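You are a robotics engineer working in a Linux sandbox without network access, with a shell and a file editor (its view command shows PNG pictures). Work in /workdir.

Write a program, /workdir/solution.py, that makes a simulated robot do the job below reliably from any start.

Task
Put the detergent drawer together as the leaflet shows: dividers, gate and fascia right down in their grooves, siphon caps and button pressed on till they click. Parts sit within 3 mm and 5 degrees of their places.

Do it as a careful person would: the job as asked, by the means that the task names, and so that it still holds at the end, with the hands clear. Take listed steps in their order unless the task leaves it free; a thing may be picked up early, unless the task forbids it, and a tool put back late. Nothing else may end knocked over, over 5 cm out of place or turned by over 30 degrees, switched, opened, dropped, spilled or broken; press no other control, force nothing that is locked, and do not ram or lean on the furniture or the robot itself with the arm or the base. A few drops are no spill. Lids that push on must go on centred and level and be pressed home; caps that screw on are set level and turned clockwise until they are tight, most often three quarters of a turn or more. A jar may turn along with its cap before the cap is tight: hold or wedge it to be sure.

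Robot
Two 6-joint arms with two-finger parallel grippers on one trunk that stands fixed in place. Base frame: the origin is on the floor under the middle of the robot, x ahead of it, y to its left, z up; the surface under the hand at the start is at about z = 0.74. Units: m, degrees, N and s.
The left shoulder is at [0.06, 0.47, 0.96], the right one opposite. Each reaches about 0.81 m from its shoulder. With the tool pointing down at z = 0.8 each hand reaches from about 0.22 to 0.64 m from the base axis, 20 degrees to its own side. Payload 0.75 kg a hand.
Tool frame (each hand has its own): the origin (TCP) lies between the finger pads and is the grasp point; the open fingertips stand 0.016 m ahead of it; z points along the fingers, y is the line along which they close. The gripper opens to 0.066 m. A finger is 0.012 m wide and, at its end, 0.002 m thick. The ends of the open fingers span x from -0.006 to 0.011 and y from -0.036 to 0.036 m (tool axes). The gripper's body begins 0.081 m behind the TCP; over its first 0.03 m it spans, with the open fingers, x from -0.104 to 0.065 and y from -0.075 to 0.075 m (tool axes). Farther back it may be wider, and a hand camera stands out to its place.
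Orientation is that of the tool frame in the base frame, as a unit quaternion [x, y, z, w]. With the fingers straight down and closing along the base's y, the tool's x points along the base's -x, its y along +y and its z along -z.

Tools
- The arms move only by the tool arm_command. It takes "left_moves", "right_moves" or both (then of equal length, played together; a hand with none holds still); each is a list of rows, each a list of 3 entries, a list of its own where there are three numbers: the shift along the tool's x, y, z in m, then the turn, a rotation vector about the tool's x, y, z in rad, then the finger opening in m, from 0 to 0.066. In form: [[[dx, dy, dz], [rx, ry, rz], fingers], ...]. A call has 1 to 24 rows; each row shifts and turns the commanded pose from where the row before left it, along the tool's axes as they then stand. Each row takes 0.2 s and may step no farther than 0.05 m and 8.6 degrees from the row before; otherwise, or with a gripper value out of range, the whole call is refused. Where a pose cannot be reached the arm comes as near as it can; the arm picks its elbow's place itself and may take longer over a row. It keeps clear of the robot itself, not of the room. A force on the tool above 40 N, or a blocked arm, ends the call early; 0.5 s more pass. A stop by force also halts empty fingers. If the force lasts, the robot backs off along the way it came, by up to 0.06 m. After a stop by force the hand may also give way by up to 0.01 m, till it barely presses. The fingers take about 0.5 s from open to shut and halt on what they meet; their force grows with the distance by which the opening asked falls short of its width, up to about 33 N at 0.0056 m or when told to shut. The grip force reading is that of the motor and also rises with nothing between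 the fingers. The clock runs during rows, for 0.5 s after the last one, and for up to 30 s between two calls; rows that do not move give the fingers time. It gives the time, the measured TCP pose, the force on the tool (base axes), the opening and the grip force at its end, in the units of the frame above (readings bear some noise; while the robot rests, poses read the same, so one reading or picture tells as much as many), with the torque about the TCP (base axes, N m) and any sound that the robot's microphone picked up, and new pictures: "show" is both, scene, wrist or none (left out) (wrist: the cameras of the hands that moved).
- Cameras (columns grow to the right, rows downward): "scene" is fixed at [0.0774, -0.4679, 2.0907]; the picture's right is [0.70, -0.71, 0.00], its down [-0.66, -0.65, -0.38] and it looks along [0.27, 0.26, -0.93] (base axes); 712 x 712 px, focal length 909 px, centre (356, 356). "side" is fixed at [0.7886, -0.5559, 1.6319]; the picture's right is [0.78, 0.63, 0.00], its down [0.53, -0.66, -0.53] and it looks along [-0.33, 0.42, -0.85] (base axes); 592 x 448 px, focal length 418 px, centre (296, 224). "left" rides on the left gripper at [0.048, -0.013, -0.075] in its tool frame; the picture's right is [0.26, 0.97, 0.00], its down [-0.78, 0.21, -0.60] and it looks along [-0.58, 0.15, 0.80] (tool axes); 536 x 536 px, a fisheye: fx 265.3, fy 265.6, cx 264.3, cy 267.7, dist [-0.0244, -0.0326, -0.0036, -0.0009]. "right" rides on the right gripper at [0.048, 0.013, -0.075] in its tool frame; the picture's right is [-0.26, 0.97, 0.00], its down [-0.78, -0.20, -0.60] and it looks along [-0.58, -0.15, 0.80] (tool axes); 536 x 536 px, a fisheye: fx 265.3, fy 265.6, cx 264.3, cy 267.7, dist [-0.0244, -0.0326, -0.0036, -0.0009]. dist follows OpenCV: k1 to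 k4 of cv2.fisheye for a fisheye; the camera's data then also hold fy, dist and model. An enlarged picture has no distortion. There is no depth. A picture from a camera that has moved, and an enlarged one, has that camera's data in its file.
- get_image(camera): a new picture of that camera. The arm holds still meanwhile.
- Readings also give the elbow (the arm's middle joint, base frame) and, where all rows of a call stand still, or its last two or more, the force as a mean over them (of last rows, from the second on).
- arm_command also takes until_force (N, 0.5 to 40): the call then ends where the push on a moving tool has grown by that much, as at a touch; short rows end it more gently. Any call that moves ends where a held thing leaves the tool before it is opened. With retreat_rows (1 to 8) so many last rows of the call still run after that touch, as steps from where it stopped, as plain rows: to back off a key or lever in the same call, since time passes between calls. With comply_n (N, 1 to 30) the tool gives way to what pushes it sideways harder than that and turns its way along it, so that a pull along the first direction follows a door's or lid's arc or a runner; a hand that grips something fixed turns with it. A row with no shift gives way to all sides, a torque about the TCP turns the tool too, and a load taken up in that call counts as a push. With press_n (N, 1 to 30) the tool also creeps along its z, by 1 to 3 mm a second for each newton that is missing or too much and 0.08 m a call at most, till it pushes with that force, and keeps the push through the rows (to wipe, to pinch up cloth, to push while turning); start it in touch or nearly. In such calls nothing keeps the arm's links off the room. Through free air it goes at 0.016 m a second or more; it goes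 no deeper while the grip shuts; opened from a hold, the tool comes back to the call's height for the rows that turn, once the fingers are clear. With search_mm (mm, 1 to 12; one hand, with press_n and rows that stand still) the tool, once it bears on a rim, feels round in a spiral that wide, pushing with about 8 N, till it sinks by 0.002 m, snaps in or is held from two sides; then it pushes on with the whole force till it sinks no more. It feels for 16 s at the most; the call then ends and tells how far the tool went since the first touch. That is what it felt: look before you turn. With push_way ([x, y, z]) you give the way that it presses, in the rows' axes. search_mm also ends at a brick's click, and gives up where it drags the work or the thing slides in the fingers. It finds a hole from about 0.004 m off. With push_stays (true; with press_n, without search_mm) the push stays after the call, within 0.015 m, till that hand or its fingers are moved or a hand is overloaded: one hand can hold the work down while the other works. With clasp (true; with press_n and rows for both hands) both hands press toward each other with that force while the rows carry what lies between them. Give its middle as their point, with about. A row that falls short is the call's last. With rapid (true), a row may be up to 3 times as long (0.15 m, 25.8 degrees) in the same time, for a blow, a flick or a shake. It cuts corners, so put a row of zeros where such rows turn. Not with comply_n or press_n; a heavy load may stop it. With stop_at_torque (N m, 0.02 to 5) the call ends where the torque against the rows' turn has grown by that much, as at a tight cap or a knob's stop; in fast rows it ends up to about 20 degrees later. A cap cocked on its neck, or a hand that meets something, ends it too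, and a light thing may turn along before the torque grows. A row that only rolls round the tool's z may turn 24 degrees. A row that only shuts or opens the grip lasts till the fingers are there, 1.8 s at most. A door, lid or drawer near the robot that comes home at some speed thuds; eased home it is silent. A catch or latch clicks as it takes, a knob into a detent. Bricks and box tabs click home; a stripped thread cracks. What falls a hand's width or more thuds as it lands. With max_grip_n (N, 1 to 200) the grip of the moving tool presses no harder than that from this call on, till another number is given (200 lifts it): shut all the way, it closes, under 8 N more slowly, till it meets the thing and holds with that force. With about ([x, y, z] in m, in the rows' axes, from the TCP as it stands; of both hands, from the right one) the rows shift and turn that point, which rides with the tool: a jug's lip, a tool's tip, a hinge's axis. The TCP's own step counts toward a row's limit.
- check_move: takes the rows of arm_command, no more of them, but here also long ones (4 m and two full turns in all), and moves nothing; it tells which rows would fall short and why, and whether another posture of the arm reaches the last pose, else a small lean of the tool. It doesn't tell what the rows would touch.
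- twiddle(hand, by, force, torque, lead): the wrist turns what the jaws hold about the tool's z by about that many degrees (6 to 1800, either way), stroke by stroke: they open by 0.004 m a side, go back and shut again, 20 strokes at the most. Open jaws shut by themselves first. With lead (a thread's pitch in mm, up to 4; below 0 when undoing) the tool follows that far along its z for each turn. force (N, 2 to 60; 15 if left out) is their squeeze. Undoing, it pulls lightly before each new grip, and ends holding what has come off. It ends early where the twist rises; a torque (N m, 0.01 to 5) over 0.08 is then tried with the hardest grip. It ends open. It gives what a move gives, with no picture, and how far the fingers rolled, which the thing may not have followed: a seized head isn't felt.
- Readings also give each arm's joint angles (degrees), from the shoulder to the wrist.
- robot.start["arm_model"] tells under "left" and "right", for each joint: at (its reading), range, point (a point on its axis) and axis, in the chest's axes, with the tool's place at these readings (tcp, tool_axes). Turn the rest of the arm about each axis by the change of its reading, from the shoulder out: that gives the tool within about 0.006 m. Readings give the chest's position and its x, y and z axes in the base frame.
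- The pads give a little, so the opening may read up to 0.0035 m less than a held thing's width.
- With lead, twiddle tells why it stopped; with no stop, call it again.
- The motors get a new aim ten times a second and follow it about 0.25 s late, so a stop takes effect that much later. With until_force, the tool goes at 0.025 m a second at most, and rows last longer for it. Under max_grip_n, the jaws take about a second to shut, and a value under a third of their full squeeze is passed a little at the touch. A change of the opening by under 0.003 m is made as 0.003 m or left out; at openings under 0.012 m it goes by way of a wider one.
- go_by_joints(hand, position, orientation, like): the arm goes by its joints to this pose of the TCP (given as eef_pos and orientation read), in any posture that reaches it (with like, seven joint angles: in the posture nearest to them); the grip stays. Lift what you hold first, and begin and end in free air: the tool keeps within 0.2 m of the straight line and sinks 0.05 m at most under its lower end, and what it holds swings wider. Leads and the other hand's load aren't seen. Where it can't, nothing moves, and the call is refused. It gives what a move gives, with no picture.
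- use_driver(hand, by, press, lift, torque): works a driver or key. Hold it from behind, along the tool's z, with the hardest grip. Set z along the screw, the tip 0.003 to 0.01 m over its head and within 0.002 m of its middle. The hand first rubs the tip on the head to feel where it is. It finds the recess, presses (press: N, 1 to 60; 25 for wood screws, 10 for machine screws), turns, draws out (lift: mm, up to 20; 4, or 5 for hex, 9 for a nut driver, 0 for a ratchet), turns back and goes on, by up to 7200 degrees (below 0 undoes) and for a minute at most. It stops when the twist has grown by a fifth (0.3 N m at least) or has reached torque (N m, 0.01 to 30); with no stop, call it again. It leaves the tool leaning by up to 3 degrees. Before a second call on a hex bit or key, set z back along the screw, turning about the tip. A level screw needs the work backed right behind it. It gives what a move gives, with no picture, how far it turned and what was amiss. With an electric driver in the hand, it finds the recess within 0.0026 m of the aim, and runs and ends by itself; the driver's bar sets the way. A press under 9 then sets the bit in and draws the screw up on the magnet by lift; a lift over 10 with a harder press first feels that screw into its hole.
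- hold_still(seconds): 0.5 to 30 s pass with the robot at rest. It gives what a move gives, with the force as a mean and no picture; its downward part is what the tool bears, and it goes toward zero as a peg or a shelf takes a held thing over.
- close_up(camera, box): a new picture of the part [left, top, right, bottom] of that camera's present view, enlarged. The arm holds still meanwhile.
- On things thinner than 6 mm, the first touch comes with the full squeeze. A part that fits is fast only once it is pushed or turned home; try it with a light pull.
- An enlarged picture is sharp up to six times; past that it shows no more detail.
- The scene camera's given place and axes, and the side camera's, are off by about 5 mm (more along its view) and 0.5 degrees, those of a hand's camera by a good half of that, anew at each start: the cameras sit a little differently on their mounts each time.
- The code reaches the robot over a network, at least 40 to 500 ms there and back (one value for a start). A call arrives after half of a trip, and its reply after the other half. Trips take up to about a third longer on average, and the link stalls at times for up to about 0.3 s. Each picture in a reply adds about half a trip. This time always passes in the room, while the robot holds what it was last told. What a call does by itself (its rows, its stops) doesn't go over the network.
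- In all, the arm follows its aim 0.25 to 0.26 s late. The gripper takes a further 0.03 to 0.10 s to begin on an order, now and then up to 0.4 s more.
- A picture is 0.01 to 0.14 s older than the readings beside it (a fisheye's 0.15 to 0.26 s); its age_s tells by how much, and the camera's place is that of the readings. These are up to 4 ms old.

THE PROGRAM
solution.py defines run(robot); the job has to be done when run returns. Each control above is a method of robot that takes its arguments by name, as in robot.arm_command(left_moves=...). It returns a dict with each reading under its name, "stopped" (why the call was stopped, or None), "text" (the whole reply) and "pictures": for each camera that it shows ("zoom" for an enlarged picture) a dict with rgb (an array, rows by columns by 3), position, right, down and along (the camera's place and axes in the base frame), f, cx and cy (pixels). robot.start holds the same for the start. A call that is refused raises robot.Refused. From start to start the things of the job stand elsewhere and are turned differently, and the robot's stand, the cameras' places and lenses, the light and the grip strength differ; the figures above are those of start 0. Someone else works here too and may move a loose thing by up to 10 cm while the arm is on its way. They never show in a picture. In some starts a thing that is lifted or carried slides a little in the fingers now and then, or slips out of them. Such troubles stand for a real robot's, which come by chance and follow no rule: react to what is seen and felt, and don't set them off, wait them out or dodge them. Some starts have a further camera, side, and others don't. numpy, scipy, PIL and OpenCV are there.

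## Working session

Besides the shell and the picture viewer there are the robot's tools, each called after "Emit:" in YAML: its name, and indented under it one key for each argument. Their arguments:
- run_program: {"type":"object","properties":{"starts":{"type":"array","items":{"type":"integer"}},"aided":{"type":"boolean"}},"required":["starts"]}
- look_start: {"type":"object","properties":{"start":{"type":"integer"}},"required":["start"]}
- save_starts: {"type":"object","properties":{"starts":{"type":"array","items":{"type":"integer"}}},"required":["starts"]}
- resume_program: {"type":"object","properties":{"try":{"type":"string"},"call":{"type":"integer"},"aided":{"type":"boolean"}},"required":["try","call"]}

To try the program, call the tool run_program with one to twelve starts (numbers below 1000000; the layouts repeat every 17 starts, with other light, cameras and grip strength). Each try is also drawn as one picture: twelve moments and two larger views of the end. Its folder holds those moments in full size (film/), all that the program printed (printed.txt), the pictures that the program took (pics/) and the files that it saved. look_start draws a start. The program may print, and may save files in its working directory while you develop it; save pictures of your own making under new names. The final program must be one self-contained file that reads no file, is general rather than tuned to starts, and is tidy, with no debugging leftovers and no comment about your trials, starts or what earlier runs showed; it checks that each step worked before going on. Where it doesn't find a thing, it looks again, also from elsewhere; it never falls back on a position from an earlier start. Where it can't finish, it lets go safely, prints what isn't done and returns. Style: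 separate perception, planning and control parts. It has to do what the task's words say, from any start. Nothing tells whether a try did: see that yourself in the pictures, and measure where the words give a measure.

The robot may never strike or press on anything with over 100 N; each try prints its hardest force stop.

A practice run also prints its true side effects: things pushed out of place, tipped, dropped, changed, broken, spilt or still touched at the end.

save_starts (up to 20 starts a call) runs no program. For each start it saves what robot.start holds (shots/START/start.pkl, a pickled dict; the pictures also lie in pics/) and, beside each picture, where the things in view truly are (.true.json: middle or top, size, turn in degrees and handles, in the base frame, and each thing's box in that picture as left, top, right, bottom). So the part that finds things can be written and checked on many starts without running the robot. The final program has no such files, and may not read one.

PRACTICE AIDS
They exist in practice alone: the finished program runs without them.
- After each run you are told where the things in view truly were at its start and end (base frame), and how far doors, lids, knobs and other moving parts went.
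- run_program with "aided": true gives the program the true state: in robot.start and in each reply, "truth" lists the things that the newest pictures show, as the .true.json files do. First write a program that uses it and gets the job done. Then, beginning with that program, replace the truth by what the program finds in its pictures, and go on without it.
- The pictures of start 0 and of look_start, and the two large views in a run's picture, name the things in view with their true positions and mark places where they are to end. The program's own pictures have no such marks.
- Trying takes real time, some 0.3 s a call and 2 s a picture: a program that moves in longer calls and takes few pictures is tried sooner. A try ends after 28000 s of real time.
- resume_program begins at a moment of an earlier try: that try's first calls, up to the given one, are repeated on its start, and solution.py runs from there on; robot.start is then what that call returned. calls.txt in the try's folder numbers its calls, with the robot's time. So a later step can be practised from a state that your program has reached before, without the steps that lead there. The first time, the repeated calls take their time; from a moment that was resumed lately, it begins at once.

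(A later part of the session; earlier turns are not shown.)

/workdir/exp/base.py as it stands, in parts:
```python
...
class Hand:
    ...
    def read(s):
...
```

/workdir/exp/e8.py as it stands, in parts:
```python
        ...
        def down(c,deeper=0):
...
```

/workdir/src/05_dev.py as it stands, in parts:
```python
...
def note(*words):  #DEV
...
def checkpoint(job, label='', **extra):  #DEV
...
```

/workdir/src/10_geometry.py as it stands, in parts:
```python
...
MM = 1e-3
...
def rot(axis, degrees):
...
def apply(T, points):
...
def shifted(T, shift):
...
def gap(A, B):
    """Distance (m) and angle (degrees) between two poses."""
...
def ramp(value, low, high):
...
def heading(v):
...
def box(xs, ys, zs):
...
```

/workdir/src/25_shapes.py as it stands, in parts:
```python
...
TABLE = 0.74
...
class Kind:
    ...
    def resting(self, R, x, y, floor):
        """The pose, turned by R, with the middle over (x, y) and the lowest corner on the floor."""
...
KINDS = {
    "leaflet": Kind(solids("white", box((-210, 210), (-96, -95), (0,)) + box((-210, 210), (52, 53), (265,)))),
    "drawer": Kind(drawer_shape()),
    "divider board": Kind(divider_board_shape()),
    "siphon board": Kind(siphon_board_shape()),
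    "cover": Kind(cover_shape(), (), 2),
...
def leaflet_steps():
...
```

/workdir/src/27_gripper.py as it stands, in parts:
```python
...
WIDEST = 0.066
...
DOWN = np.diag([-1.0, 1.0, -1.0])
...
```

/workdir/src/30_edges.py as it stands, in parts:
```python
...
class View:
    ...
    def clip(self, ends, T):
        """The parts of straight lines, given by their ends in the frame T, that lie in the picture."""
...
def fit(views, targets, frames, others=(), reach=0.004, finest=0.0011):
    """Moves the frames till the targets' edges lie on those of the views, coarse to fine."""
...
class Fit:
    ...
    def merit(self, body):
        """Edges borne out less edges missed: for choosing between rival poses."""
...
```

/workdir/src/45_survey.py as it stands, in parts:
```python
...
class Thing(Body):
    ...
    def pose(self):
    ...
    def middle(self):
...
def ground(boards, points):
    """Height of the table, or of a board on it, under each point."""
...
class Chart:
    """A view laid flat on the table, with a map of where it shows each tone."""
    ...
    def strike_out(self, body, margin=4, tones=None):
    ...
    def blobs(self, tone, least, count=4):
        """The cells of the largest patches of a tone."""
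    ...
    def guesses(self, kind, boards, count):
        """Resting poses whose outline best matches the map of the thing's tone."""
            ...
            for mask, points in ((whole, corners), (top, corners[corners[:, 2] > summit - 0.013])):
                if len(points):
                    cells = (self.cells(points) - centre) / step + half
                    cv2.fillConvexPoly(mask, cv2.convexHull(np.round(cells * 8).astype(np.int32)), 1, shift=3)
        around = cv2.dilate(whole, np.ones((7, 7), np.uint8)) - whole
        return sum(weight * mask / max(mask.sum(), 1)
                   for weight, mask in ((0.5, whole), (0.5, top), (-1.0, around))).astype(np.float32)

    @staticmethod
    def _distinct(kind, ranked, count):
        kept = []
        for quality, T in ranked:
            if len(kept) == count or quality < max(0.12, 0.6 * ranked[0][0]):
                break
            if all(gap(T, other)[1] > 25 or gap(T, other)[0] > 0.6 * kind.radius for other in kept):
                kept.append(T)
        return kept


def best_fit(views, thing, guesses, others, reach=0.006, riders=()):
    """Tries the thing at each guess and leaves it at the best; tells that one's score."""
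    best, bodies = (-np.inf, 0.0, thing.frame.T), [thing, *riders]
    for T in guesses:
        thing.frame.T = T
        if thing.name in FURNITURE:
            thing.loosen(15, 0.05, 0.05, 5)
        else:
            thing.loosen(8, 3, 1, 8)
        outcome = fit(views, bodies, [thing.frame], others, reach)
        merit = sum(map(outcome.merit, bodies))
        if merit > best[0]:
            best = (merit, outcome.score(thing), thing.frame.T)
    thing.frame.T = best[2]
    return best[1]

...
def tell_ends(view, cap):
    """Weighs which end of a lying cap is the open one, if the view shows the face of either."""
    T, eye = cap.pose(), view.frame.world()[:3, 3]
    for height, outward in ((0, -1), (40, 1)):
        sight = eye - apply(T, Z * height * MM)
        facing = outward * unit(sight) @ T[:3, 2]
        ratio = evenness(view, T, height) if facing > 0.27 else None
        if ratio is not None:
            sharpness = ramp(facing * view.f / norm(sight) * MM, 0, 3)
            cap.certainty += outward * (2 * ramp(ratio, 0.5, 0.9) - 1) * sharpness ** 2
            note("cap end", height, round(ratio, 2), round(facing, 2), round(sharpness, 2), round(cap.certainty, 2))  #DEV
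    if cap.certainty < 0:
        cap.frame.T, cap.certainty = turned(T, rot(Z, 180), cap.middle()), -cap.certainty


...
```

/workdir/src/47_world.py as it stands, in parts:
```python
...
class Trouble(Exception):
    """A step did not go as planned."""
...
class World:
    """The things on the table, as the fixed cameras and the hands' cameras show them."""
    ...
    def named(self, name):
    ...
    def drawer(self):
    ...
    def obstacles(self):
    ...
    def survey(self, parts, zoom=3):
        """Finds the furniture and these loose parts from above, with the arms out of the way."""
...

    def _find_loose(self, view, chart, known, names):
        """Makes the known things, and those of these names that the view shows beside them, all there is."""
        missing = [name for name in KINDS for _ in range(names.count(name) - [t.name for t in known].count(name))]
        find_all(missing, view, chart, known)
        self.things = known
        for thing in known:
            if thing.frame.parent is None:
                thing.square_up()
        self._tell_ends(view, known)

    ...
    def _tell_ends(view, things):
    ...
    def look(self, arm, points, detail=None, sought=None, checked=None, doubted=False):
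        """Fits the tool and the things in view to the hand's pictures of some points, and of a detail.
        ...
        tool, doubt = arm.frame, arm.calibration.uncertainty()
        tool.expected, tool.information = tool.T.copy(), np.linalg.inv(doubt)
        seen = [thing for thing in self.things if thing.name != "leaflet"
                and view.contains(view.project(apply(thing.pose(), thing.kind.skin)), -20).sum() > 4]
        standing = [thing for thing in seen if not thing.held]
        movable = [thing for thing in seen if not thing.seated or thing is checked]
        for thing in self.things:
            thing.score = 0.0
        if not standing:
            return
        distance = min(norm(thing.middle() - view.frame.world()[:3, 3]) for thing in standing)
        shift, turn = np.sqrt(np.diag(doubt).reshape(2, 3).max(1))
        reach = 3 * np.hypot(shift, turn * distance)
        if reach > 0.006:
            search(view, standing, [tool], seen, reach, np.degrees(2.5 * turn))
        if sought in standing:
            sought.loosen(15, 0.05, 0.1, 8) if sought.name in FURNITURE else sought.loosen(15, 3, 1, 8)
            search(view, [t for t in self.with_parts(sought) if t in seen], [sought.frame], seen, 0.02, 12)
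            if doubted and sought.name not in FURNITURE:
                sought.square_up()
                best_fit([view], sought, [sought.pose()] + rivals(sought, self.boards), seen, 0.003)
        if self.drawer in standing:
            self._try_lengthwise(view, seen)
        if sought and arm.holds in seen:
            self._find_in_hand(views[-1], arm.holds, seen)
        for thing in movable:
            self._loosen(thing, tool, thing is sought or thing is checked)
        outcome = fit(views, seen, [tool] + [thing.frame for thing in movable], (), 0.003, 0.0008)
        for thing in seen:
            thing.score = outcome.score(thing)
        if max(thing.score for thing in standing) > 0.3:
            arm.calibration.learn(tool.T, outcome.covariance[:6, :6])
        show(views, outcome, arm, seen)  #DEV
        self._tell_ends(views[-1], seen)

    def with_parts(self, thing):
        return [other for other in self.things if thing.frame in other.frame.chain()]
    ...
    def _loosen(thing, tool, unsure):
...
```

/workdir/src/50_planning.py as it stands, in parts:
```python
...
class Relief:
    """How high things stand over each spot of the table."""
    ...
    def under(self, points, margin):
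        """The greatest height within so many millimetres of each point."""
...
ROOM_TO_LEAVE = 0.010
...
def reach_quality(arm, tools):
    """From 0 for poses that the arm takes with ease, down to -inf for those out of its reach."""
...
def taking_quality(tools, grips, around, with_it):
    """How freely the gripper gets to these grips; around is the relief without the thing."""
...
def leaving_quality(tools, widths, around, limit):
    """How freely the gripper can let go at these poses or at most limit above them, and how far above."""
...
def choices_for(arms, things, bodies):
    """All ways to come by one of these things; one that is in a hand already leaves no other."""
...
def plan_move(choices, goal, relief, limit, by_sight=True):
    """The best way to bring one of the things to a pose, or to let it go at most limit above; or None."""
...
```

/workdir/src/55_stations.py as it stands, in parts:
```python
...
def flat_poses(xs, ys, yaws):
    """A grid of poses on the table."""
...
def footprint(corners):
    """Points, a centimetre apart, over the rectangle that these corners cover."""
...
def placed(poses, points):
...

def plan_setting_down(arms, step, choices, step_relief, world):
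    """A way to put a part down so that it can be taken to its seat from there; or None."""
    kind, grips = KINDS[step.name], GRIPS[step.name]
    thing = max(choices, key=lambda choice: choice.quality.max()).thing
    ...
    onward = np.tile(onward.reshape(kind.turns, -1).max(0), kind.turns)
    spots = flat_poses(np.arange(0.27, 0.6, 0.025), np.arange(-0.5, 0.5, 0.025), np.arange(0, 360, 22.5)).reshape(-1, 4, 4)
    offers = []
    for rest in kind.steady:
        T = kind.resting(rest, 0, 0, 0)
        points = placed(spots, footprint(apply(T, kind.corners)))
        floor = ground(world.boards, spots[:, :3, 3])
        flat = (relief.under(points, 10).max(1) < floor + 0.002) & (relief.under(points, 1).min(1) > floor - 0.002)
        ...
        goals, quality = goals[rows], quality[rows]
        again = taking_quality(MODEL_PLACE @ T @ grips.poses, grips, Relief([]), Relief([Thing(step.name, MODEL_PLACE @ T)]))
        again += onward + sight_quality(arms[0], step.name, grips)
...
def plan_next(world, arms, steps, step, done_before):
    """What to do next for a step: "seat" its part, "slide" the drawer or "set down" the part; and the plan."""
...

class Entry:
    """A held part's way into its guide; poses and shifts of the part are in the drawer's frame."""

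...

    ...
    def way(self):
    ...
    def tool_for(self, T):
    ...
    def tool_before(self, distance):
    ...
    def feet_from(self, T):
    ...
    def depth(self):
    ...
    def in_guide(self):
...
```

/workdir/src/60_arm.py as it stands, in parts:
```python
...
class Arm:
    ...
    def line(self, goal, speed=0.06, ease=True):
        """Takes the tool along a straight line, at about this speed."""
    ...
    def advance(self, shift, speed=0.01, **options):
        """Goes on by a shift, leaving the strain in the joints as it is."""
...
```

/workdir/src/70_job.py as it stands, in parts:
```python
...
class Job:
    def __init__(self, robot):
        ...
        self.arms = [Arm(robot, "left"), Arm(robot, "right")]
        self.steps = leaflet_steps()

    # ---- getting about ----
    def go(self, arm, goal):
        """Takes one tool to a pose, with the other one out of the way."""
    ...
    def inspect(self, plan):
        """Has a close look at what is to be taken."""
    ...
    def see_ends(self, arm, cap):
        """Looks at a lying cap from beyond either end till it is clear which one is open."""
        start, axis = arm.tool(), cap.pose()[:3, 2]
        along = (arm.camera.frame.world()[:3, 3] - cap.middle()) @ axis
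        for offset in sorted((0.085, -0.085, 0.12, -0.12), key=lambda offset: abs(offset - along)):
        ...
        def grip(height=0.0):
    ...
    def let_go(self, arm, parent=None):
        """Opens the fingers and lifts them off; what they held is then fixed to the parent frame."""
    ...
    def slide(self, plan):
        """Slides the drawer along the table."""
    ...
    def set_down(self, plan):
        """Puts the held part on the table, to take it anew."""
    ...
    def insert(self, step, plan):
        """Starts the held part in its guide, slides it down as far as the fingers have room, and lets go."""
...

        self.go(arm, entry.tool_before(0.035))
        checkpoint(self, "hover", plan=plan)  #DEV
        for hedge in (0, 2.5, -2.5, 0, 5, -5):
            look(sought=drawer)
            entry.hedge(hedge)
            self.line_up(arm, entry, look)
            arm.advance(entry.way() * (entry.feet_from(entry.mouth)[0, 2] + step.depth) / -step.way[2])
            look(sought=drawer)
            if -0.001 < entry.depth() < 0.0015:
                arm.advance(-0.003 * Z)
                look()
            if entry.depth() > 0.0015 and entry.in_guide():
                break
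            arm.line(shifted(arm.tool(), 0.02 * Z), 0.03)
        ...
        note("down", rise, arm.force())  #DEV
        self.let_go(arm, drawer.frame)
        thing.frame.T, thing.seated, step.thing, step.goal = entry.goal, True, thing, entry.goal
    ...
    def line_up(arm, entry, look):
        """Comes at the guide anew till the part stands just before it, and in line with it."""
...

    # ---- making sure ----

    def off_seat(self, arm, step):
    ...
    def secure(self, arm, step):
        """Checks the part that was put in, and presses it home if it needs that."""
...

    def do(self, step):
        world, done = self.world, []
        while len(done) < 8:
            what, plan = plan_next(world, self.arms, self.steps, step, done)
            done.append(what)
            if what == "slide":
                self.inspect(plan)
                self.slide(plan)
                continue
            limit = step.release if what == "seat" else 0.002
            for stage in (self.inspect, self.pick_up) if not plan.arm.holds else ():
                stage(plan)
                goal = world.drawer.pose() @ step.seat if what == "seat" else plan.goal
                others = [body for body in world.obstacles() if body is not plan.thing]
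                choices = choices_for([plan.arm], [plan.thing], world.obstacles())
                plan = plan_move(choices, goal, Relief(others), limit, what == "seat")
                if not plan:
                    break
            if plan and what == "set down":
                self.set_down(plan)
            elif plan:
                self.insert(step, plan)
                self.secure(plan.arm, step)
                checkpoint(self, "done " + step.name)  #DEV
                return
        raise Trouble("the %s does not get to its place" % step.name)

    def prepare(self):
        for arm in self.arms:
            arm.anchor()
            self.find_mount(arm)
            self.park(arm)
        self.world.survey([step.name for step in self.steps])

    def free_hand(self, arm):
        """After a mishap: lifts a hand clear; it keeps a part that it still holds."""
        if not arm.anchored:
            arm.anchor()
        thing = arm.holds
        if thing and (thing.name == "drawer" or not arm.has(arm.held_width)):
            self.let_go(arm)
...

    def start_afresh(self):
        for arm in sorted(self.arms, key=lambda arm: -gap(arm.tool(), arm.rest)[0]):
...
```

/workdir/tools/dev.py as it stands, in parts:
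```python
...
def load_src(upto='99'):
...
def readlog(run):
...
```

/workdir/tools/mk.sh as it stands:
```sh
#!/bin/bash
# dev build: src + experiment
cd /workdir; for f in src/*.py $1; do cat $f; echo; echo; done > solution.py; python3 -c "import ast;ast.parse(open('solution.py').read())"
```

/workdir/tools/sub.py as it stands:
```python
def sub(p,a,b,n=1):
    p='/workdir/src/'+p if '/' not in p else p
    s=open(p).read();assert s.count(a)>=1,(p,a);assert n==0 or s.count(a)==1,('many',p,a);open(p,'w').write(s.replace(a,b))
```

View /workdir/view/a.png

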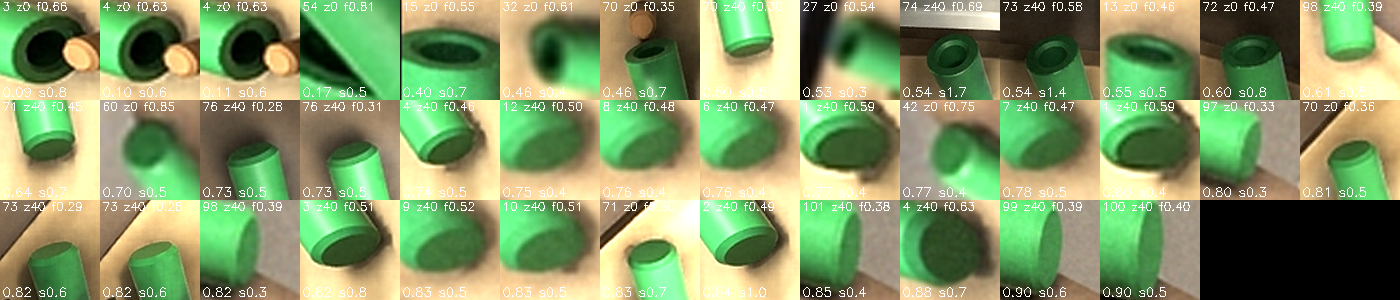

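```bash
cd /workdir && cat > /tmp/ed.py <<'E'
import sys;sys.path.insert(0,'tools')
from sub import sub
sub('45_survey.py','ramp(ratio, 0.5, 0.9)','ramp(ratio, 0.58, 0.82)')
sub('45_survey.py','''            sharpness = ramp(facing * view.f / norm(sight) * MM, 0, 3)
            cap.certainty += outward * (2 * ramp(ratio, 0.58, 0.82) - 1) * sharpness ** 2''',
'''            sharpness = ramp(facing * view.f / norm(sight) * MM, 0, 2)
            cap.certainty += outward * (2 * ramp(ratio, 0.58, 0.82) - 1) * sharpness ** 2''')
sub('70_job.py','''        start, axis = arm.tool(), cap.pose()[:3, 2]
''','''        start, axis, cap.certainty = arm.tool(), cap.pose()[:3, 2], min(cap.certainty, 0.1)
''')
sub('47_world.py','''        if sought and arm.holds in seen:
''','''        if checked in seen:
            self._try_heights(view, checked, seen)
        if sought and arm.holds in seen:
''')
sub('47_world.py','''    @staticmethod
    def _find_in_hand(''','''    def _try_heights(self, view, thing, others):
        """A part may have stuck on its way down."""
        T, tried = thing.frame.T, []
        for height in (0, 5, 10, 16, 22, 30):
            thing.frame.T = shifted(T, height * MM * Z)
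            self._loosen(thing, None, True)
            outcome = fit([view], [thing], [thing.frame], others, 0.002, 0.002)
            tried.append((outcome.merit(thing) - 3 - 0.1 * height, thing.frame.T) if height else (outcome.merit(thing), T))
        thing.frame.T = max(tried, key=lambda rival: rival[0])[1]
        if thing.frame.T is not T: note("heights", np.array([m for m, _ in tried]))  #DEV

    @staticmethod
    def _find_in_hand(''')
sub('47_world.py','''    def _find_loose(self''','''    def search_from(self, arm, parts):
        """Looks for those of these parts that are missing with a hand's camera."""
        region = apply(arm.camera.frame.world(), box((-0.3, 0.3), (-0.3, 0.3), (0.3,)))
        view = self.look(arm, region)
        chart = Chart(view)
        for thing in self.things:
            if thing.kind.tone != "wood":
                chart.strike_out(thing)
        self._find_loose(view, chart, self.things, parts)

    def _find_loose(self''')
sub('47_world.py','''        if not standing:
            return
''','''        if not standing:
            return view
''')
sub('47_world.py','''        self._tell_ends(views[-1], seen)
''','''        self._tell_ends(views[-1], seen)
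        return view
''')
s=open('src/70_job.py').read()
a=s.index('        self.go(arm, entry.tool_before(0.035))\n        checkpoint');b=s.index('        self.let_go(arm, drawer.frame)')
s=s[:a]+'''        self.go(arm, entry.tool_before(0.035))
        checkpoint(self, "hover", plan=plan)  #DEV
        for hedge in (0, 2.5, -2.5, 0, 5, -5):
            look(sought=drawer)
            entry.hedge(hedge)
            self.line_up(arm, entry, look)
            if self.enter(arm, entry, look) and self.descend(arm, entry, look):
                break
            arm.line(shifted(arm.tool(), (max(entry.depth(), 0) + 0.02) * Z), 0.03)
            arm.line(entry.tool_before(0.035))
        else:
            raise Trouble("the %s does not enter its guide" % step.name)
'''+s[b:]
s=s.replace('''    # ---- making sure ----
''','''    @staticmethod
    def enter(arm, entry, look):
        """Goes on into the mouth of the guide; tells whether the part is in it."""
        arm.advance(entry.way() * (entry.feet_from(entry.mouth)[0, 2] + entry.step.depth) / -entry.step.way[2])
        look(sought=entry.drawer)
        if -0.001 < entry.depth() < 0.0015:
            arm.advance(-0.003 * Z)
            look()
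        return entry.depth() > 0.0015 and entry.in_guide()

    def descend(self, arm, entry, look):
        """Slides the part down as far as the fingers have room; tells whether it may be let go."""
        step, around = entry.step, Relief(self.world.obstacles())
        rise = max(around.rise(entry.tool_for(entry.goal)[None], arm.held_width + room, 2)[0] for room in (0, ROOM_TO_LEAVE))
        rise = np.clip(rise, step.rests_at + 0.0005, step.release)
        note("down", rise)  #DEV
        if step.clicks:
            arm.advance(Z * min(rise + entry.depth() - step.entry, 0))
            look()  #DEV
            return True
        arm.line(entry.tool_for(shifted(entry.goal, rise * Z)), 0.02)
        look(sought=entry.drawer)
        return entry.depth() > min(0.012, 0.3 * step.entry) and entry.in_guide()

    # ---- making sure ----
''')
a=s.index('    def do(self, step):');b=s.index('    def prepare(self):')
s=s[:a]+'''    def do(self, step):
        """Gets a step's part into the drawer, sliding that or setting the part down on the way if need be."""
        done = []
        while len(done) < 10:
            what, plan = plan_next(self.world, self.arms, self.steps, step, done)
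            done.append(what)
            if what == "slide":
                self.inspect(plan)
                self.slide(plan)
                continue
            for stage in () if plan.arm.holds else (self.inspect, self.pick_up):
                stage(plan)
                plan = plan_again(self.world, plan, step if what == "seat" else None)
                if not plan:
                    break
            if plan and what == "set down":
                self.set_down(plan)
            elif plan:
                self.insert(step, plan)
                self.secure(plan.arm, step)
                checkpoint(self, "done " + step.name)  #DEV
                return
        raise Trouble("the %s does not get to its place" % step.name)

    def make_sure_of(self, name):
        """Sees to it that a loose part of this name is known; looks again, more closely and from elsewhere."""
        world, parts = self.world, [step.name for step in self.steps]

        def known():
            return any(not thing.seated for thing in world.named(name))

        if not known():
            self.start_afresh(zoom=5)
        for arm, tool in plan_search(world, self.arms) if not known() else ():
            arm.grip(WIDEST)
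            self.go(arm, tool)
            world.search_from(arm, parts)
            if known():
                break
        if not known():
            raise Trouble("the %s is nowhere to be seen" % name)

'''+s[b:]
a=s.index('    def start_afresh(self):')
s=s[:a]+'''    def start_afresh(self, zoom=3):
        for arm in sorted(self.arms, key=lambda arm: -gap(arm.tool(), arm.rest)[0]):
            self.free_hand(arm)
        self.world.survey([step.name for step in self.steps], zoom)

    def put_away(self):
        """Sets down whatever part is in a hand."""
        for arm in self.arms:
            if arm.holds:
                plan = plan_putting_away(self.world, arm)
                self.set_down(plan)

    def persist(self, action, tries):
        """Tries an action till it goes through, starting afresh after each mishap; tells whether it did."""
        for attempt in range(tries):
            try:
                if self.upset:
                    self.start_afresh(zoom=3 + attempt // 2 % 2)
                self.upset = False
                action()
                return True
            except Exception as trouble:
                if not isinstance(trouble, Trouble): note(__import__("traceback").format_exc())  #DEV
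                note("TROUBLE", trouble)  #DEV
                print(trouble)
                self.upset = True
                checkpoint(self, "trouble")  #DEV
        return False

    def carry_out(self, step):
        if step.thing:
            self.secure(None, step)
        else:
            self.make_sure_of(step.name)
            self.do(step)

    def run(self):
        self.persist(self.prepare, 3)
        checkpoint(self, "surveyed")  #DEV
        self.carry_on()

    def carry_on(self):
        for step in self.steps:
            if not step.done and not self.persist(lambda: self.carry_out(step), 5):  #DEV
                break
        self.persist(self.put_away, 3)
        self.persist(self.start_afresh, 2)
        missing = [step.name for step in self.steps if not step.done]
        print("Not done: " + ", ".join(missing) if missing else "The drawer is put together.")
'''
s=s.replace("        self.steps = leaflet_steps()\n","        self.steps, self.upset = leaflet_steps(), False\n")
open('src/70_job.py','w').write(s)
sub('55_stations.py','''class Entry:''','''def plan_again(world, plan, step):
    """The plan brought up to date with what was seen since; None if it has lost much of its worth."""
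    relief = Relief([body for body in world.obstacles() if body is not plan.thing])
    choices = choices_for([plan.arm], [plan.thing], world.obstacles())
    if step:
        fresh = plan_move(choices, world.drawer.pose() @ step.seat, relief, step.release)
    else:
        fresh = plan_move(choices, plan.goal, relief, 0.002, by_sight=False)
    return fresh if fresh and fresh.quality > plan.quality - 3 else None


def plan_putting_away(world, arm):
    """The best free spot on which to lay down what an arm holds."""
    kind, relief = arm.holds.kind, Relief(world.obstacles())
    choices = choices_for([arm], [arm.holds], [])
    for rests, limit in ((kind.steady, 0.002), (kind.rests, 0.03)):
        offers = []
        for rest in rests:
            goals, quality = free_spots(world, relief, kind, rest)
            tools = goals @ choices[0].grips.poses[0]
            quality += reach_quality(arm, tools) + leaving_quality(tools, np.full(len(tools), arm.width), relief, limit)[0]
            offers += [offer for offer in zip(quality, goals) if offer[0] > -np.inf]
        if offers:
            return plan_move(choices, max(offers, key=lambda offer: offer[0])[1], relief, limit, by_sight=False)
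    raise Trouble("there is no room to lay down the %s" % arm.holds.name)


def plan_search(world, arms):
    """Arms and tool poses from which a hand's camera looks down on the boards and on the table between them."""
    spots = [board.middle() for board in world.boards]
    spots += [np.array([x, y, TABLE]) for x in (0.3, 0.5) for y in (-0.4, -0.2, 0, 0.2, 0.4)]
    for spot in spots:
        tools = np.array([pose(spot + 0.16 * Z - 0.1 * R[:, 2] + 0.08 * R[:, 0], R)
                          for yaw in range(0, 360, 30) for tilt in (0, -15, -30) for R in [rot(Z, yaw) @ DOWN @ rot(Y, -tilt)]])
        qualities = np.array([reach_quality(arm, tools) for arm in arms if not arm.holds])
        if qualities.size and qualities.max() > -np.inf:
            side, best = np.unravel_index(qualities.argmax(), qualities.shape)
            yield [arm for arm in arms if not arm.holds][side], tools[best]


class Entry:''')
s=open('src/55_stations.py').read()
a=s.index("    spots = flat_poses(np.arange(0.27, 0.6");b=s.index("        again = taking_quality(")
s=s[:a]+'''    offers = []
    for rest in kind.steady:
        T = kind.resting(rest, 0, 0, 0)
        goals, quality = free_spots(world, relief, kind, rest)
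'''+s[b:]
s=s.replace('''def plan_setting_down(''','''def free_spots(world, relief, kind, rest):
    """Poses in which a thing rests so on a level spot, and how much room there is around each."""
    spots = flat_poses(np.arange(0.27, 0.6, 0.025), np.arange(-0.5, 0.5, 0.025), np.arange(0, 360, 22.5)).reshape(-1, 4, 4)
    T = kind.resting(rest, 0, 0, 0)
    points = placed(spots, footprint(apply(T, kind.corners)))
    floor = ground(world.boards, spots[:, :3, 3])
    flat = (relief.under(points, 10).max(1) < floor + 0.002) & (relief.under(points, 1).min(1) > floor - 0.002)
    flat &= points[..., 0].min(1) > world.edge[0] + 0.04
    goals = spots[flat] @ T
    goals[:, 2, 3] += floor[flat] - TABLE
    quality = -sum(ramp(relief.under(points[flat], margin).max(1) - floor[flat], 0.003, 0.04) for margin in (20, 35))
    quality -= 2 * ramp(np.abs(goals[:, 1, 3]), 0.3, 0.5)
    rows = np.argsort(-quality + 0.3 * np.random.default_rng(0).random(len(quality)))[:1200]
    return goals[rows], quality[rows]


def plan_setting_down(''')
open('src/55_stations.py','w').write(s)
E
python3 /tmp/ed.py && cat exp/e21.py && tools/mk.sh exp/e21.py && python3 - <<'E'
import sys;sys.path.insert(0,'tools')
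from dev import *
globals().update(load_src())
# where does the camera look for the search poses
cam=np.array([0.048,0.013,-0.075]);al=np.array([-.58,-.15,.8])
for tilt in (0,-15,-30,15,30):
    R=DOWN@rot(Y,-tilt);p=0.16*Z-0.1*R[:,2]+0.08*R[:,0];e=p+R@cam;d=R@al
    print(tilt,p,e,d,e-d*e[2]/d[2])
E
```

```text
def run(robot):
    robot=Log(robot);J=Job(robot);J.run()
0 [-0.08  0.    0.26] [-0.13  0.01  0.34] [ 0.58 -0.15 -0.8 ] [ 0.11 -0.05  0.  ]
-15 [-0.05  0.    0.28] [-0.08  0.01  0.36] [ 0.35 -0.15 -0.92] [ 0.06 -0.05  0.  ]
-30 [-0.02  0.    0.29] [-0.02  0.01  0.38] [ 0.1  -0.15 -0.98] [ 0.02 -0.04  0.  ]
15 [-0.1   0.    0.24] [-0.17  0.01  0.3 ] [ 0.77 -0.15 -0.62] [ 0.2  -0.06  0.  ]
30 [-0.12  0.    0.21] [-0.2   0.01  0.25] [ 0.9  -0.15 -0.4 ] [ 0.36 -0.08  0.  ]
```

```bash
cd /workdir && cat > /tmp/ed.py <<'E'
s=open('src/55_stations.py').read()
a=s.index("    for spot in spots:\n");b=s.index("class Entry:")
s=s[:a]+'''    turns = np.array([pose(rotation=rot(Z, yaw) @ DOWN @ rot(Y, tilt)) for yaw in range(0, 360, 30) for tilt in (0, 15)])
    for spot in spots:
        offers = []
        for arm in arms:
            tools = turns.copy()
            tools[:, :3, 3] = spot - turns[:, :3, :3] @ apply(arm.camera.nominal, (0, -0.05, 0.25))
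            offers += [(quality, arm, tool) for quality, tool in zip(reach_quality(arm, tools), tools)
                       if quality > -np.inf and not arm.holds]
        if offers:
            yield max(offers, key=lambda offer: offer[0])[1:]


'''+s[b:]
open('src/55_stations.py','w').write(s)
E
python3 /tmp/ed.py && tools/mk.sh exp/e21.py
```

```text
(no output)
```

Emit:
run_program:
  starts: [0,1,5,6,7,8,14,18]

```text
start 0: the program ran to its end; ended at 1936 s after 900 calls; force stops 0; side effects: none; picture: runs/031_start0/film.png
truly, at the start (base frame, m): detergent drawer middle [0.49, -0.169, 0.764], turned 8.0 degrees; long divider middle [0.589, -0.429, 0.771], turned -89.0 degrees; short divider middle [0.52, 0.149, 0.771], turned -93.0 degrees; short divider middle [0.517, 0.084, 0.771], turned -93.0 degrees; liquid gate middle [0.408, 0.121, 0.776], turned -93.0 degrees; softener cover middle [0.509, -0.43, 0.759], turned -89.0 degrees; drawer fascia middle [0.473, 0.219, 0.784], turned -93.0 degrees; siphon cap middle [0.454, -0.34, 0.757], turned 35.0 degrees; siphon cap middle [0.428, -0.386, 0.757], turned -33.0 degrees; release button middle [0.367, -0.494, 0.748], turned -157.0 degrees; divider board middle [0.47, 0.156, 0.75], turned -93.0 degrees; siphon board middle [0.504, -0.43, 0.751], turned -89.0 degrees; drawer leaflet middle [0.742, -0.03, 0.873], turned -88.0 degrees
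truly, at the end (base frame, m): detergent drawer middle [0.438, -0.113, 0.764], turned -83.0 degrees; long divider middle [0.438, -0.113, 0.766], turned -83.0 degrees; short divider middle [0.462, -0.073, 0.766], turned 97.0 degrees; short divider middle [0.47, -0.147, 0.766], turned 96.0 degrees; liquid gate middle [0.409, -0.106, 0.771], turned 97.0 degrees; softener cover middle [0.47, -0.147, 0.792], turned -83.0 degrees; drawer fascia middle [0.569, 0.172, 0.784], turned -179.0 degrees; siphon cap middle [0.474, -0.184, 0.766], turned -69.0 degrees; siphon cap middle [0.466, -0.11, 0.766], turned 174.0 degrees; release button middle [0.422, -0.214, 0.785], turned -83.0 degrees
the fascia does not enter its guide
the fascia does not enter its guide
the fascia does not enter its guide
the fascia does not enter its guide
the fascia does not enter its guide
Not done: fascia

start 1: the program ran to its end; ended at 735 s after 349 calls; force stops 0; side effects: dd siphon0 is still touched; picture: runs/031_start1/film.png
truly, at the start (base frame, m): detergent drawer middle [0.469, -0.045, 0.764], turned 58.0 degrees; long divider middle [0.574, -0.352, 0.771], turned -99.0 degrees; short divider middle [0.55, 0.217, 0.771], turned -88.0 degrees; short divider middle [0.553, 0.152, 0.771], turned -88.0 degrees; liquid gate middle [0.442, 0.18, 0.776], turned -88.0 degrees; softener cover middle [0.495, -0.339, 0.759], turned -99.0 degrees; drawer fascia middle [0.498, 0.283, 0.784], turned -88.0 degrees; siphon cap middle [0.372, -0.262, 0.754], turned 176.0 degrees; siphon cap middle [0.386, -0.297, 0.757], turned 26.0 degrees; release button middle [0.355, -0.371, 0.754], turned -66.0 degrees; divider board middle [0.5, 0.22, 0.75], turned -88.0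 degrees; siphon board middle [0.49, -0.338, 0.751], turned -99.0 degrees
truly, at the end (base frame, m): detergent drawer middle [0.388, -0.05, 0.764], turned -92.0 degrees; long divider middle [0.388, -0.05, 0.766], turned -92.0 degrees; short divider middle [0.415, -0.089, 0.766], turned 88.0 degrees; short divider middle [0.418, -0.015, 0.766], turned 88.0 degrees; liquid gate middle [0.361, -0.039, 0.771], turned -93.0 degrees; softener cover middle [0.495, -0.339, 0.759], turned -99.0 degrees; drawer fascia middle [0.498, 0.283, 0.784], turned -88.0 degrees; siphon cap middle [0.054, -0.239, 1.062], turned 85.0 degrees; siphon cap middle [0.416, -0.052, 0.766], turned 171.0 degrees; release button middle [0.355, -0.371, 0.754], turned -66.0 degrees
there is no way to get the cap to its place
there is no way to get the cap to its place
there is no way to get the cap to its place
there is no way to get the cap to its place
there is no way to get the cap to its place
there is no room to lay down the cap
there is no room to lay down the cap
there is no room to lay down the cap
Not done: cap, cover, button, fascia

start 5: the program ran to its end; ended at 1130 s after 555 calls; force stops 0; side effects: none; picture: runs/031_start5/film.png
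truly, at the start (base frame, m): detergent drawer middle [0.503, -0.089, 0.764], turned -156.0 degrees; long divider middle [0.603, -0.345, 0.771], turned -77.0 degrees; short divider middle [0.591, 0.164, 0.771], turned -84.0 degrees; short divider middle [0.598, 0.099, 0.771], turned -84.0 degrees; liquid gate middle [0.485, 0.119, 0.776], turned -84.0 degrees; softener cover middle [0.555, -0.44, 0.759], turned 91.0 degrees; drawer fascia middle [0.467, 0.327, 0.749], turned -99.0 degrees; siphon cap middle [0.401, -0.344, 0.757], turned 22.0 degrees; siphon cap middle [0.431, -0.419, 0.757], turned 25.0 degrees; release button middle [0.478, -0.517, 0.748], turned 4.0 degrees; siphon board middle [0.52, -0.363, 0.751], turned -77.0 degrees; divider board middle [0.541, 0.163, 0.75], turned -84.0 degrees
truly, at the end (base frame, m): detergent drawer middle [0.431, -0.112, 0.764], turned -99.0 degrees; long divider middle [0.431, -0.112, 0.766], turned -99.0 degrees; short divider middle [0.465, -0.08, 0.766], turned 81.0 degrees; short divider middle [0.453, -0.154, 0.766], turned 81.0 degrees; liquid gate middle [0.405, -0.097, 0.771], turned -99.0 degrees; softener cover middle [0.453, -0.154, 0.792], turned -99.0 degrees; drawer fascia middle [0.449, 0.005, 0.775], turned -99.0 degrees; siphon cap middle [0.458, -0.117, 0.766], turned 2.0 degrees; siphon cap middle [0.447, -0.19, 0.766], turned 7.0 degrees; release button middle [0.388, -0.205, 0.785], turned -99.0 degrees
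The drawer is put together.

start 6: the program ran to its end; ended at 96 s after 158 calls; force stops 0; side effects: none; picture: runs/031_start6/film.png
truly, at the start (base frame, m): detergent drawer middle [0.455, -0.014, 0.764], turned -157.0 degrees; long divider middle [0.521, -0.377, 0.771], turned 84.0 degrees; short divider middle [0.533, 0.214, 0.771], turned -90.0 degrees; short divider middle [0.533, 0.149, 0.771], turned -90.0 degrees; liquid gate middle [0.423, 0.181, 0.776], turned -90.0 degrees; softener cover middle [0.472, -0.316, 0.759], turned -100.0 degrees; drawer fascia middle [0.508, 0.247, 0.784], turned 95.0 degrees; siphon cap middle [0.376, -0.264, 0.757], turned -16.0 degrees; siphon cap middle [0.4, -0.333, 0.757], turned -97.0 degrees; release button middle [0.382, -0.404, 0.757], turned -134.0 degrees; divider board middle [0.483, 0.219, 0.75], turned -90.0 degrees; siphon board middle [0.467, -0.315, 0.751], turned -100.0 degrees
truly, at the end (base frame, m): detergent drawer middle [0.455, -0.014, 0.764], turned -157.0 degrees; long divider middle [0.521, -0.377, 0.771], turned 84.0 degrees; short divider middle [0.533, 0.214, 0.771], turned -90.0 degrees; short divider middle [0.533, 0.149, 0.771], turned -90.0 degrees; liquid gate middle [0.423, 0.181, 0.776], turned -90.0 degrees; softener cover middle [0.472, -0.316, 0.759], turned -100.0 degrees; drawer fascia middle [0.508, 0.247, 0.784], turned 95.0 degrees; siphon cap middle [0.376, -0.264, 0.757], turned -16.0 degrees; siphon cap middle [0.4, -0.333, 0.757], turned -97.0 degrees; release button middle [0.382, -0.404, 0.757], turned -134.0 degrees
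the drawer is not to be seen
the drawer is not to be seen
the drawer is not to be seen
the drawer is not to be seen
the drawer is not to be seen
the drawer is not to be seen
the drawer is not to be seen
the drawer is not to be seen
the drawer is not to be seen
the drawer is not to be seen
the drawer is not to be seen
the drawer is not to be seen
the drawer is not to be seen
Not done: long divider, short divider, short divider, gate, cap, cap, cover, button, fascia

start 7: the program ran to its end; ended at 1376 s after 930 calls; force stops 0; side effects: none; picture: runs/031_start7/film.png
truly, at the start (base frame, m): detergent drawer middle [0.451, -0.022, 0.764], turned 8.0 degrees; long divider middle [0.583, -0.301, 0.771], turned -86.0 degrees; short divider middle [0.516, 0.27, 0.771], turned -78.0 degrees; short divider middle [0.529, 0.206, 0.771], turned -78.0 degrees; liquid gate middle [0.415, 0.215, 0.776], turned -78.0 degrees; softener cover middle [0.513, -0.195, 0.759], turned 88.0 degrees; drawer fascia middle [0.453, 0.326, 0.784], turned -78.0 degrees; siphon cap middle [0.366, -0.212, 0.755], turned -173.0 degrees; siphon cap middle [0.403, -0.278, 0.757], turned 19.0 degrees; release button middle [0.407, -0.35, 0.757], turned 91.0 degrees; divider board middle [0.466, 0.264, 0.75], turned -78.0 degrees; siphon board middle [0.498, -0.307, 0.751], turned -86.0 degrees
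truly, at the end (base frame, m): detergent drawer middle [0.379, -0.01, 0.764], turned -44.0 degrees; long divider middle [0.379, -0.01, 0.766], turned -44.0 degrees; short divider middle [0.426, -0.016, 0.766], turned -44.0 degrees; short divider middle [0.373, 0.036, 0.766], turned 136.0 degrees; liquid gate middle [0.352, -0.023, 0.771], turned 136.0 degrees; softener cover middle [0.514, -0.195, 0.759], turned 88.0 degrees; drawer fascia middle [0.453, 0.325, 0.784], turned -78.0 degrees; siphon cap middle [0.072, 0.172, 0.054], turned 18.0 degrees; siphon cap middle [0.399, 0.01, 0.766], turned -132.0 degrees; release button middle [0.407, -0.349, 0.757], turned 91.0 degrees
the cap does not enter its guide
the cap does not enter its guide
the cap does not enter its guide
the cap does not enter its guide
the cap does not enter its guide
the cap is not where it was
Not done: cap, cover, button, fascia

start 8: the program ran to its end; ended at 1699 s after 833 calls; force stops 0; side effects: none; picture: runs/031_start8/film.png
truly, at the start (base frame, m): detergent drawer middle [0.449, -0.004, 0.764], turned -99.0 degrees; long divider middle [0.477, -0.29, 0.771], turned -88.0 degrees; short divider middle [0.42, 0.249, 0.771], turned -89.0 degrees; short divider middle [0.421, 0.184, 0.771], turned -89.0 degrees; liquid gate middle [0.31, 0.215, 0.776], turned -89.0 degrees; softener cover middle [0.393, -0.221, 0.759], turned 90.0 degrees; drawer fascia middle [0.369, 0.316, 0.784], turned -89.0 degrees; siphon cap middle [0.295, -0.18, 0.757], turned -47.0 degrees; siphon cap middle [0.296, -0.282, 0.757], turned 143.0 degrees; release button middle [0.404, -0.403, 0.757], turned -68.0 degrees; divider board middle [0.37, 0.254, 0.75], turned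 -89.0 degrees; drawer leaflet middle [0.679, 0.007, 0.873], turned -92.0 degrees; yellow t-shirt middle [0.625, 0.514, 0.775], its own corners (two of the hem, then the upper outer ends) [[0.63, 0.594, 0.742], [0.648, 0.518, 0.741], [0.527, 0.497, 0.741], [0.698, 0.574, 0.743]], the middle of its top edge [0.572, 0.422, 0.742], 17% lying open; siphon board middle [0.392, -0.293, 0.751], turned -88.0 degrees
truly, at the end (base frame, m): detergent drawer middle [0.322, 0.006, 0.764], turned -88.0 degrees; long divider middle [0.322, 0.006, 0.766], turned -88.0 degrees; short divider middle [0.349, 0.043, 0.766], turned 92.0 degrees; short divider middle [0.351, -0.031, 0.766], turned -88.0 degrees; liquid gate middle [0.294, 0.015, 0.771], turned -88.0 degrees; softener cover middle [0.351, -0.031, 0.792], turned -88.0 degrees; drawer fascia middle [0.317, 0.124, 0.775], turned -88.0 degrees; siphon cap middle [0.35, 0.006, 0.766], turned -60.0 degrees; siphon cap middle [0.353, -0.068, 0.766], turned 8.0 degrees; release button middle [0.298, -0.094, 0.785], turned -88.0 degrees; divider board middle [0.37, 0.254, 0.75], turned -89.0 degrees
the cap is not where it was
the fascia is not right down
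the fascia is not right down
the fascia is not right down
the fascia is not right down
the fascia is not right down
Not done: fascia

start 14: the program ran to its end; ended at 416 s after 201 calls; force stops 0; side effects: none; picture: runs/031_start14/film.png
truly, at the start (base frame, m): detergent drawer middle [0.561, -0.127, 0.764], turned -165.0 degrees; long divider middle [0.629, -0.443, 0.771], turned -94.0 degrees; short divider middle [0.591, 0.116, 0.771], turned -92.0 degrees; short divider middle [0.589, 0.051, 0.771], turned -92.0 degrees; liquid gate middle [0.48, 0.086, 0.776], turned -92.0 degrees; softener cover middle [0.549, -0.437, 0.759], turned -94.0 degrees; drawer fascia middle [0.566, 0.29, 0.754], turned 67.0 degrees; siphon cap middle [0.41, -0.364, 0.748], turned 176.0 degrees; siphon cap middle [0.473, -0.431, 0.769], turned -94.0 degrees; release button middle [0.518, -0.584, 0.748], turned -16.0 degrees; siphon board middle [0.544, -0.437, 0.751], turned -94.0 degrees; divider board middle [0.541, 0.122, 0.75], turned -92.0 degrees
truly, at the end (base frame, m): detergent drawer middle [0.427, -0.058, 0.764], turned -5.0 degrees; long divider middle [0.427, -0.058, 0.766], turned -4.0 degrees; short divider middle [0.393, -0.027, 0.766], turned 175.0 degrees; short divider middle [0.589, 0.051, 0.771], turned -92.0 degrees; liquid gate middle [0.48, 0.086, 0.776], turned -92.0 degrees; softener cover middle [0.549, -0.437, 0.759], turned -94.0 degrees; drawer fascia middle [0.566, 0.29, 0.754], turned 67.0 degrees; siphon cap middle [0.41, -0.364, 0.748], turned 176.0 degrees; siphon cap middle [0.473, -0.431, 0.769], turned -94.0 degrees; release button middle [0.518, -0.584, 0.748], turned -16.0 degrees
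there is no way to get the short divider to its place
there is no way to get the short divider to its place
there is no way to get the short divider to its place
there is no way to get the short divider to its place
there is no way to get the short divider to its place
Not done: short divider, gate, cap, cap, cover, button, fascia

start 18: the program ran to its end; ended at 836 s after 459 calls; force stops 0; side effects: none; picture: runs/031_start18/film.png
truly, at the start (base frame, m): detergent drawer middle [0.469, -0.045, 0.764], turned 58.0 degrees; long divider middle [0.574, -0.352, 0.771], turned -99.0 degrees; short divider middle [0.55, 0.217, 0.771], turned -88.0 degrees; short divider middle [0.553, 0.152, 0.771], turned -88.0 degrees; liquid gate middle [0.442, 0.18, 0.776], turned -88.0 degrees; softener cover middle [0.495, -0.339, 0.759], turned -99.0 degrees; drawer fascia middle [0.498, 0.283, 0.784], turned -88.0 degrees; siphon cap middle [0.372, -0.262, 0.754], turned 176.0 degrees; siphon cap middle [0.386, -0.297, 0.757], turned 26.0 degrees; release button middle [0.355, -0.371, 0.754], turned -66.0 degrees; divider board middle [0.5, 0.22, 0.75], turned -88.0 degrees
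truly, at the end (base frame, m): detergent drawer middle [0.403, -0.067, 0.764], turned -92.0 degrees; long divider middle [0.403, -0.067, 0.766], turned -92.0 degrees; short divider middle [0.429, -0.106, 0.766], turned 88.0 degrees; short divider middle [0.432, -0.032, 0.766], turned 88.0 degrees; liquid gate middle [0.375, -0.055, 0.771], turned 88.0 degrees; softener cover middle [0.43, -0.105, 0.792], turned -92.0 degrees; drawer fascia middle [0.408, 0.051, 0.775], turned -92.0 degrees; siphon cap middle [0.428, -0.143, 0.766], turned -80.0 degrees; siphon cap middle [0.431, -0.069, 0.766], turned 173.0 degrees; release button middle [0.371, -0.164, 0.785], turned 88.0 degrees
the fascia is not right down
The drawer is put together.
```

```bash
cd /workdir; head -20 runs/031_start6/notes.txt | cut -c1-200; ls runs/031_start6/pics | head -20; rm -f view/a.png; python3 tools/mont.py view/a.png 2 700 $(ls runs/031_start6/pics/*scene.png | sed -n '1p;2p')
```

```text
[5 4s] mount left 0.97 [-1.01 -0.6  -0.67 -0.05 -0.04  0.09]
[11 14s] mount right 0.96 [ 0.18  0.43  3.   -0.13 -0.14  0.09]
[22 19s] TROUBLE the drawer is not to be seen
[22 19s] checkpoint trouble
[32 19s] TROUBLE the drawer is not to be seen
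[32 19s] checkpoint trouble
[46 19s] TROUBLE the drawer is not to be seen
[46 19s] checkpoint trouble
[46 19s] checkpoint surveyed
[56 19s] TROUBLE the drawer is not to be seen
[56 19s] checkpoint trouble
[66 19s] TROUBLE the drawer is not to be seen
[66 19s] checkpoint trouble
[80 19s] TROUBLE the drawer is not to be seen
[80 19s] checkpoint trouble
[94 19s] TROUBLE the drawer is not to be seen
[94 19s] checkpoint trouble
[104 19s] TROUBLE the drawer is not to be seen
[104 19s] checkpoint trouble
[114 19s] TROUBLE the drawer is not to be seen
000_left.json
000_left.png
000_right.json
000_right.png
000_scene.json
000_scene.png
000_side.json
000_side.png
003_zoom.json
003_zoom.png
005_zoom.json
005_zoom.png
010_zoom.json
010_zoom.png
012_zoom.json
012_zoom.png
015_scene.json
015_scene.png
016_zoom.json
016_zoom.png
```

View /workdir/view/a.png

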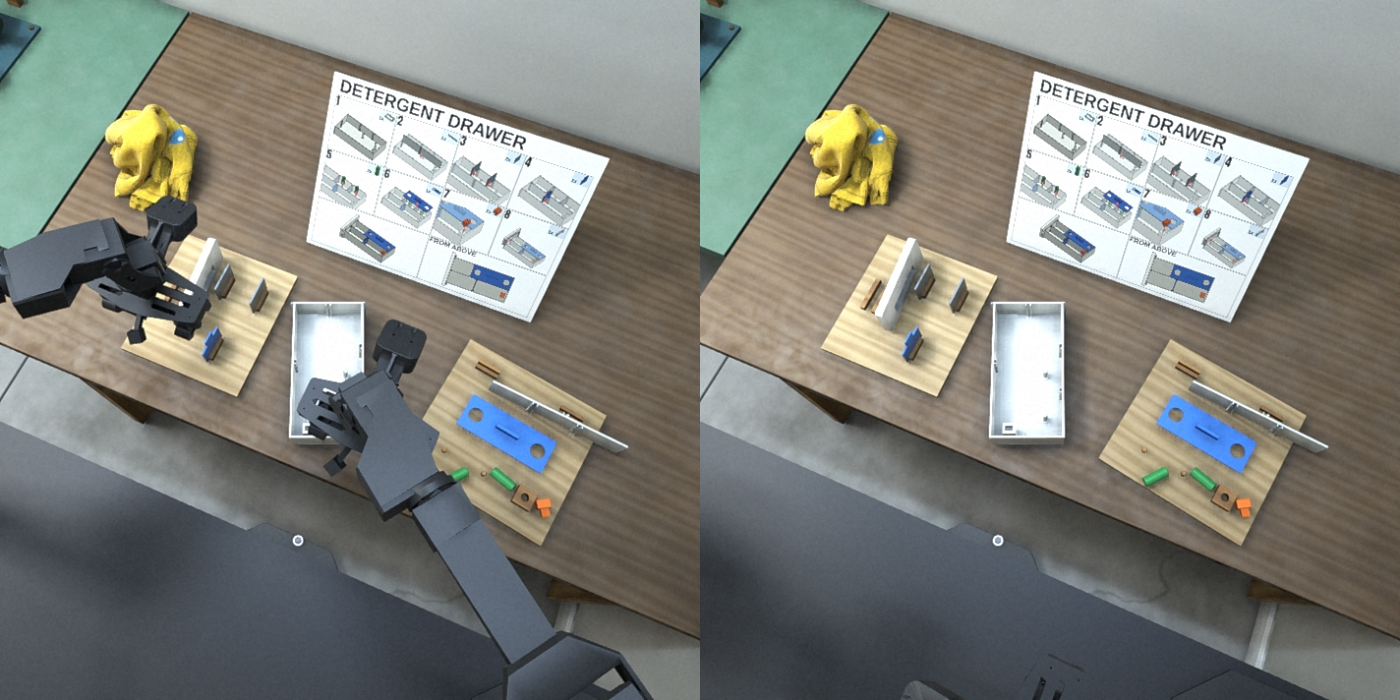

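```bash
cd /workdir && cat >> tools/dev.py <<'E'
class Replay:
    """fake robot that hands out the stored pictures of a run from a call on"""
    Refused=KeyError
    def __init__(s,run,call):
        s.L=readlog(run);s.i=call;s.start=s.L[0][2]
        zf=sorted(glob.glob(run+'/pics/*_zoom.png'),key=lambda f:int(os.path.basename(f).split('_')[0]))
        sf=sorted(glob.glob(run+'/pics/*_scene.png'),key=lambda f:int(os.path.basename(f).split('_')[0]))
        zi=[i for i,e in enumerate(s.L) if e[0]=='close_up'];si=[i for i,e in enumerate(s.L) if e[0]=='get_image']
        s.files=dict(zip(zi[::-1],zf[::-1]));s.files.update(zip(si[::-1],sf[::-1]));s.surveys=si
    def nxt(s,name,key):
        s.i+=1
        while s.L[s.i][0]!=name: s.i+=1
        r=dict(s.L[s.i][2]);p=dict(r['pictures'][key]);p['rgb']=cv2.imread(s.files[s.i])[:,:,::-1].copy();r['pictures']={key:p};return r
    def get_image(s,camera): return s.nxt('get_image',camera)
    def close_up(s,camera,box): return s.nxt('close_up','zoom')
E
cat > exp/sv.py <<'E'
import sys;sys.path.insert(0,'tools')
from dev import *
G=load_src();globals().update(G)
r=Replay(sys.argv[1],0);w=World(r);v=w.camera.view(w.REGION,3);c=Chart(v)
im=np.hstack([c.maps['white'],c.maps['grey'],c.light*.5+.5]);cv2.imwrite('view/a.png',cv2.resize(np.clip(im*255,0,255).astype(np.uint8),None,fx=.55,fy=.55))
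print([len(b) for b in c.blobs('white',100)],c.edge)
print([(T[:2,3],heading(T[:3,0])) for T in c.guesses(KINDS['drawer'],[],4)])
E
rm -f view/a.png; python3 exp/sv.py runs/031_start6
```

```text
[2065, 156] [0.1 0. ]
[]
```

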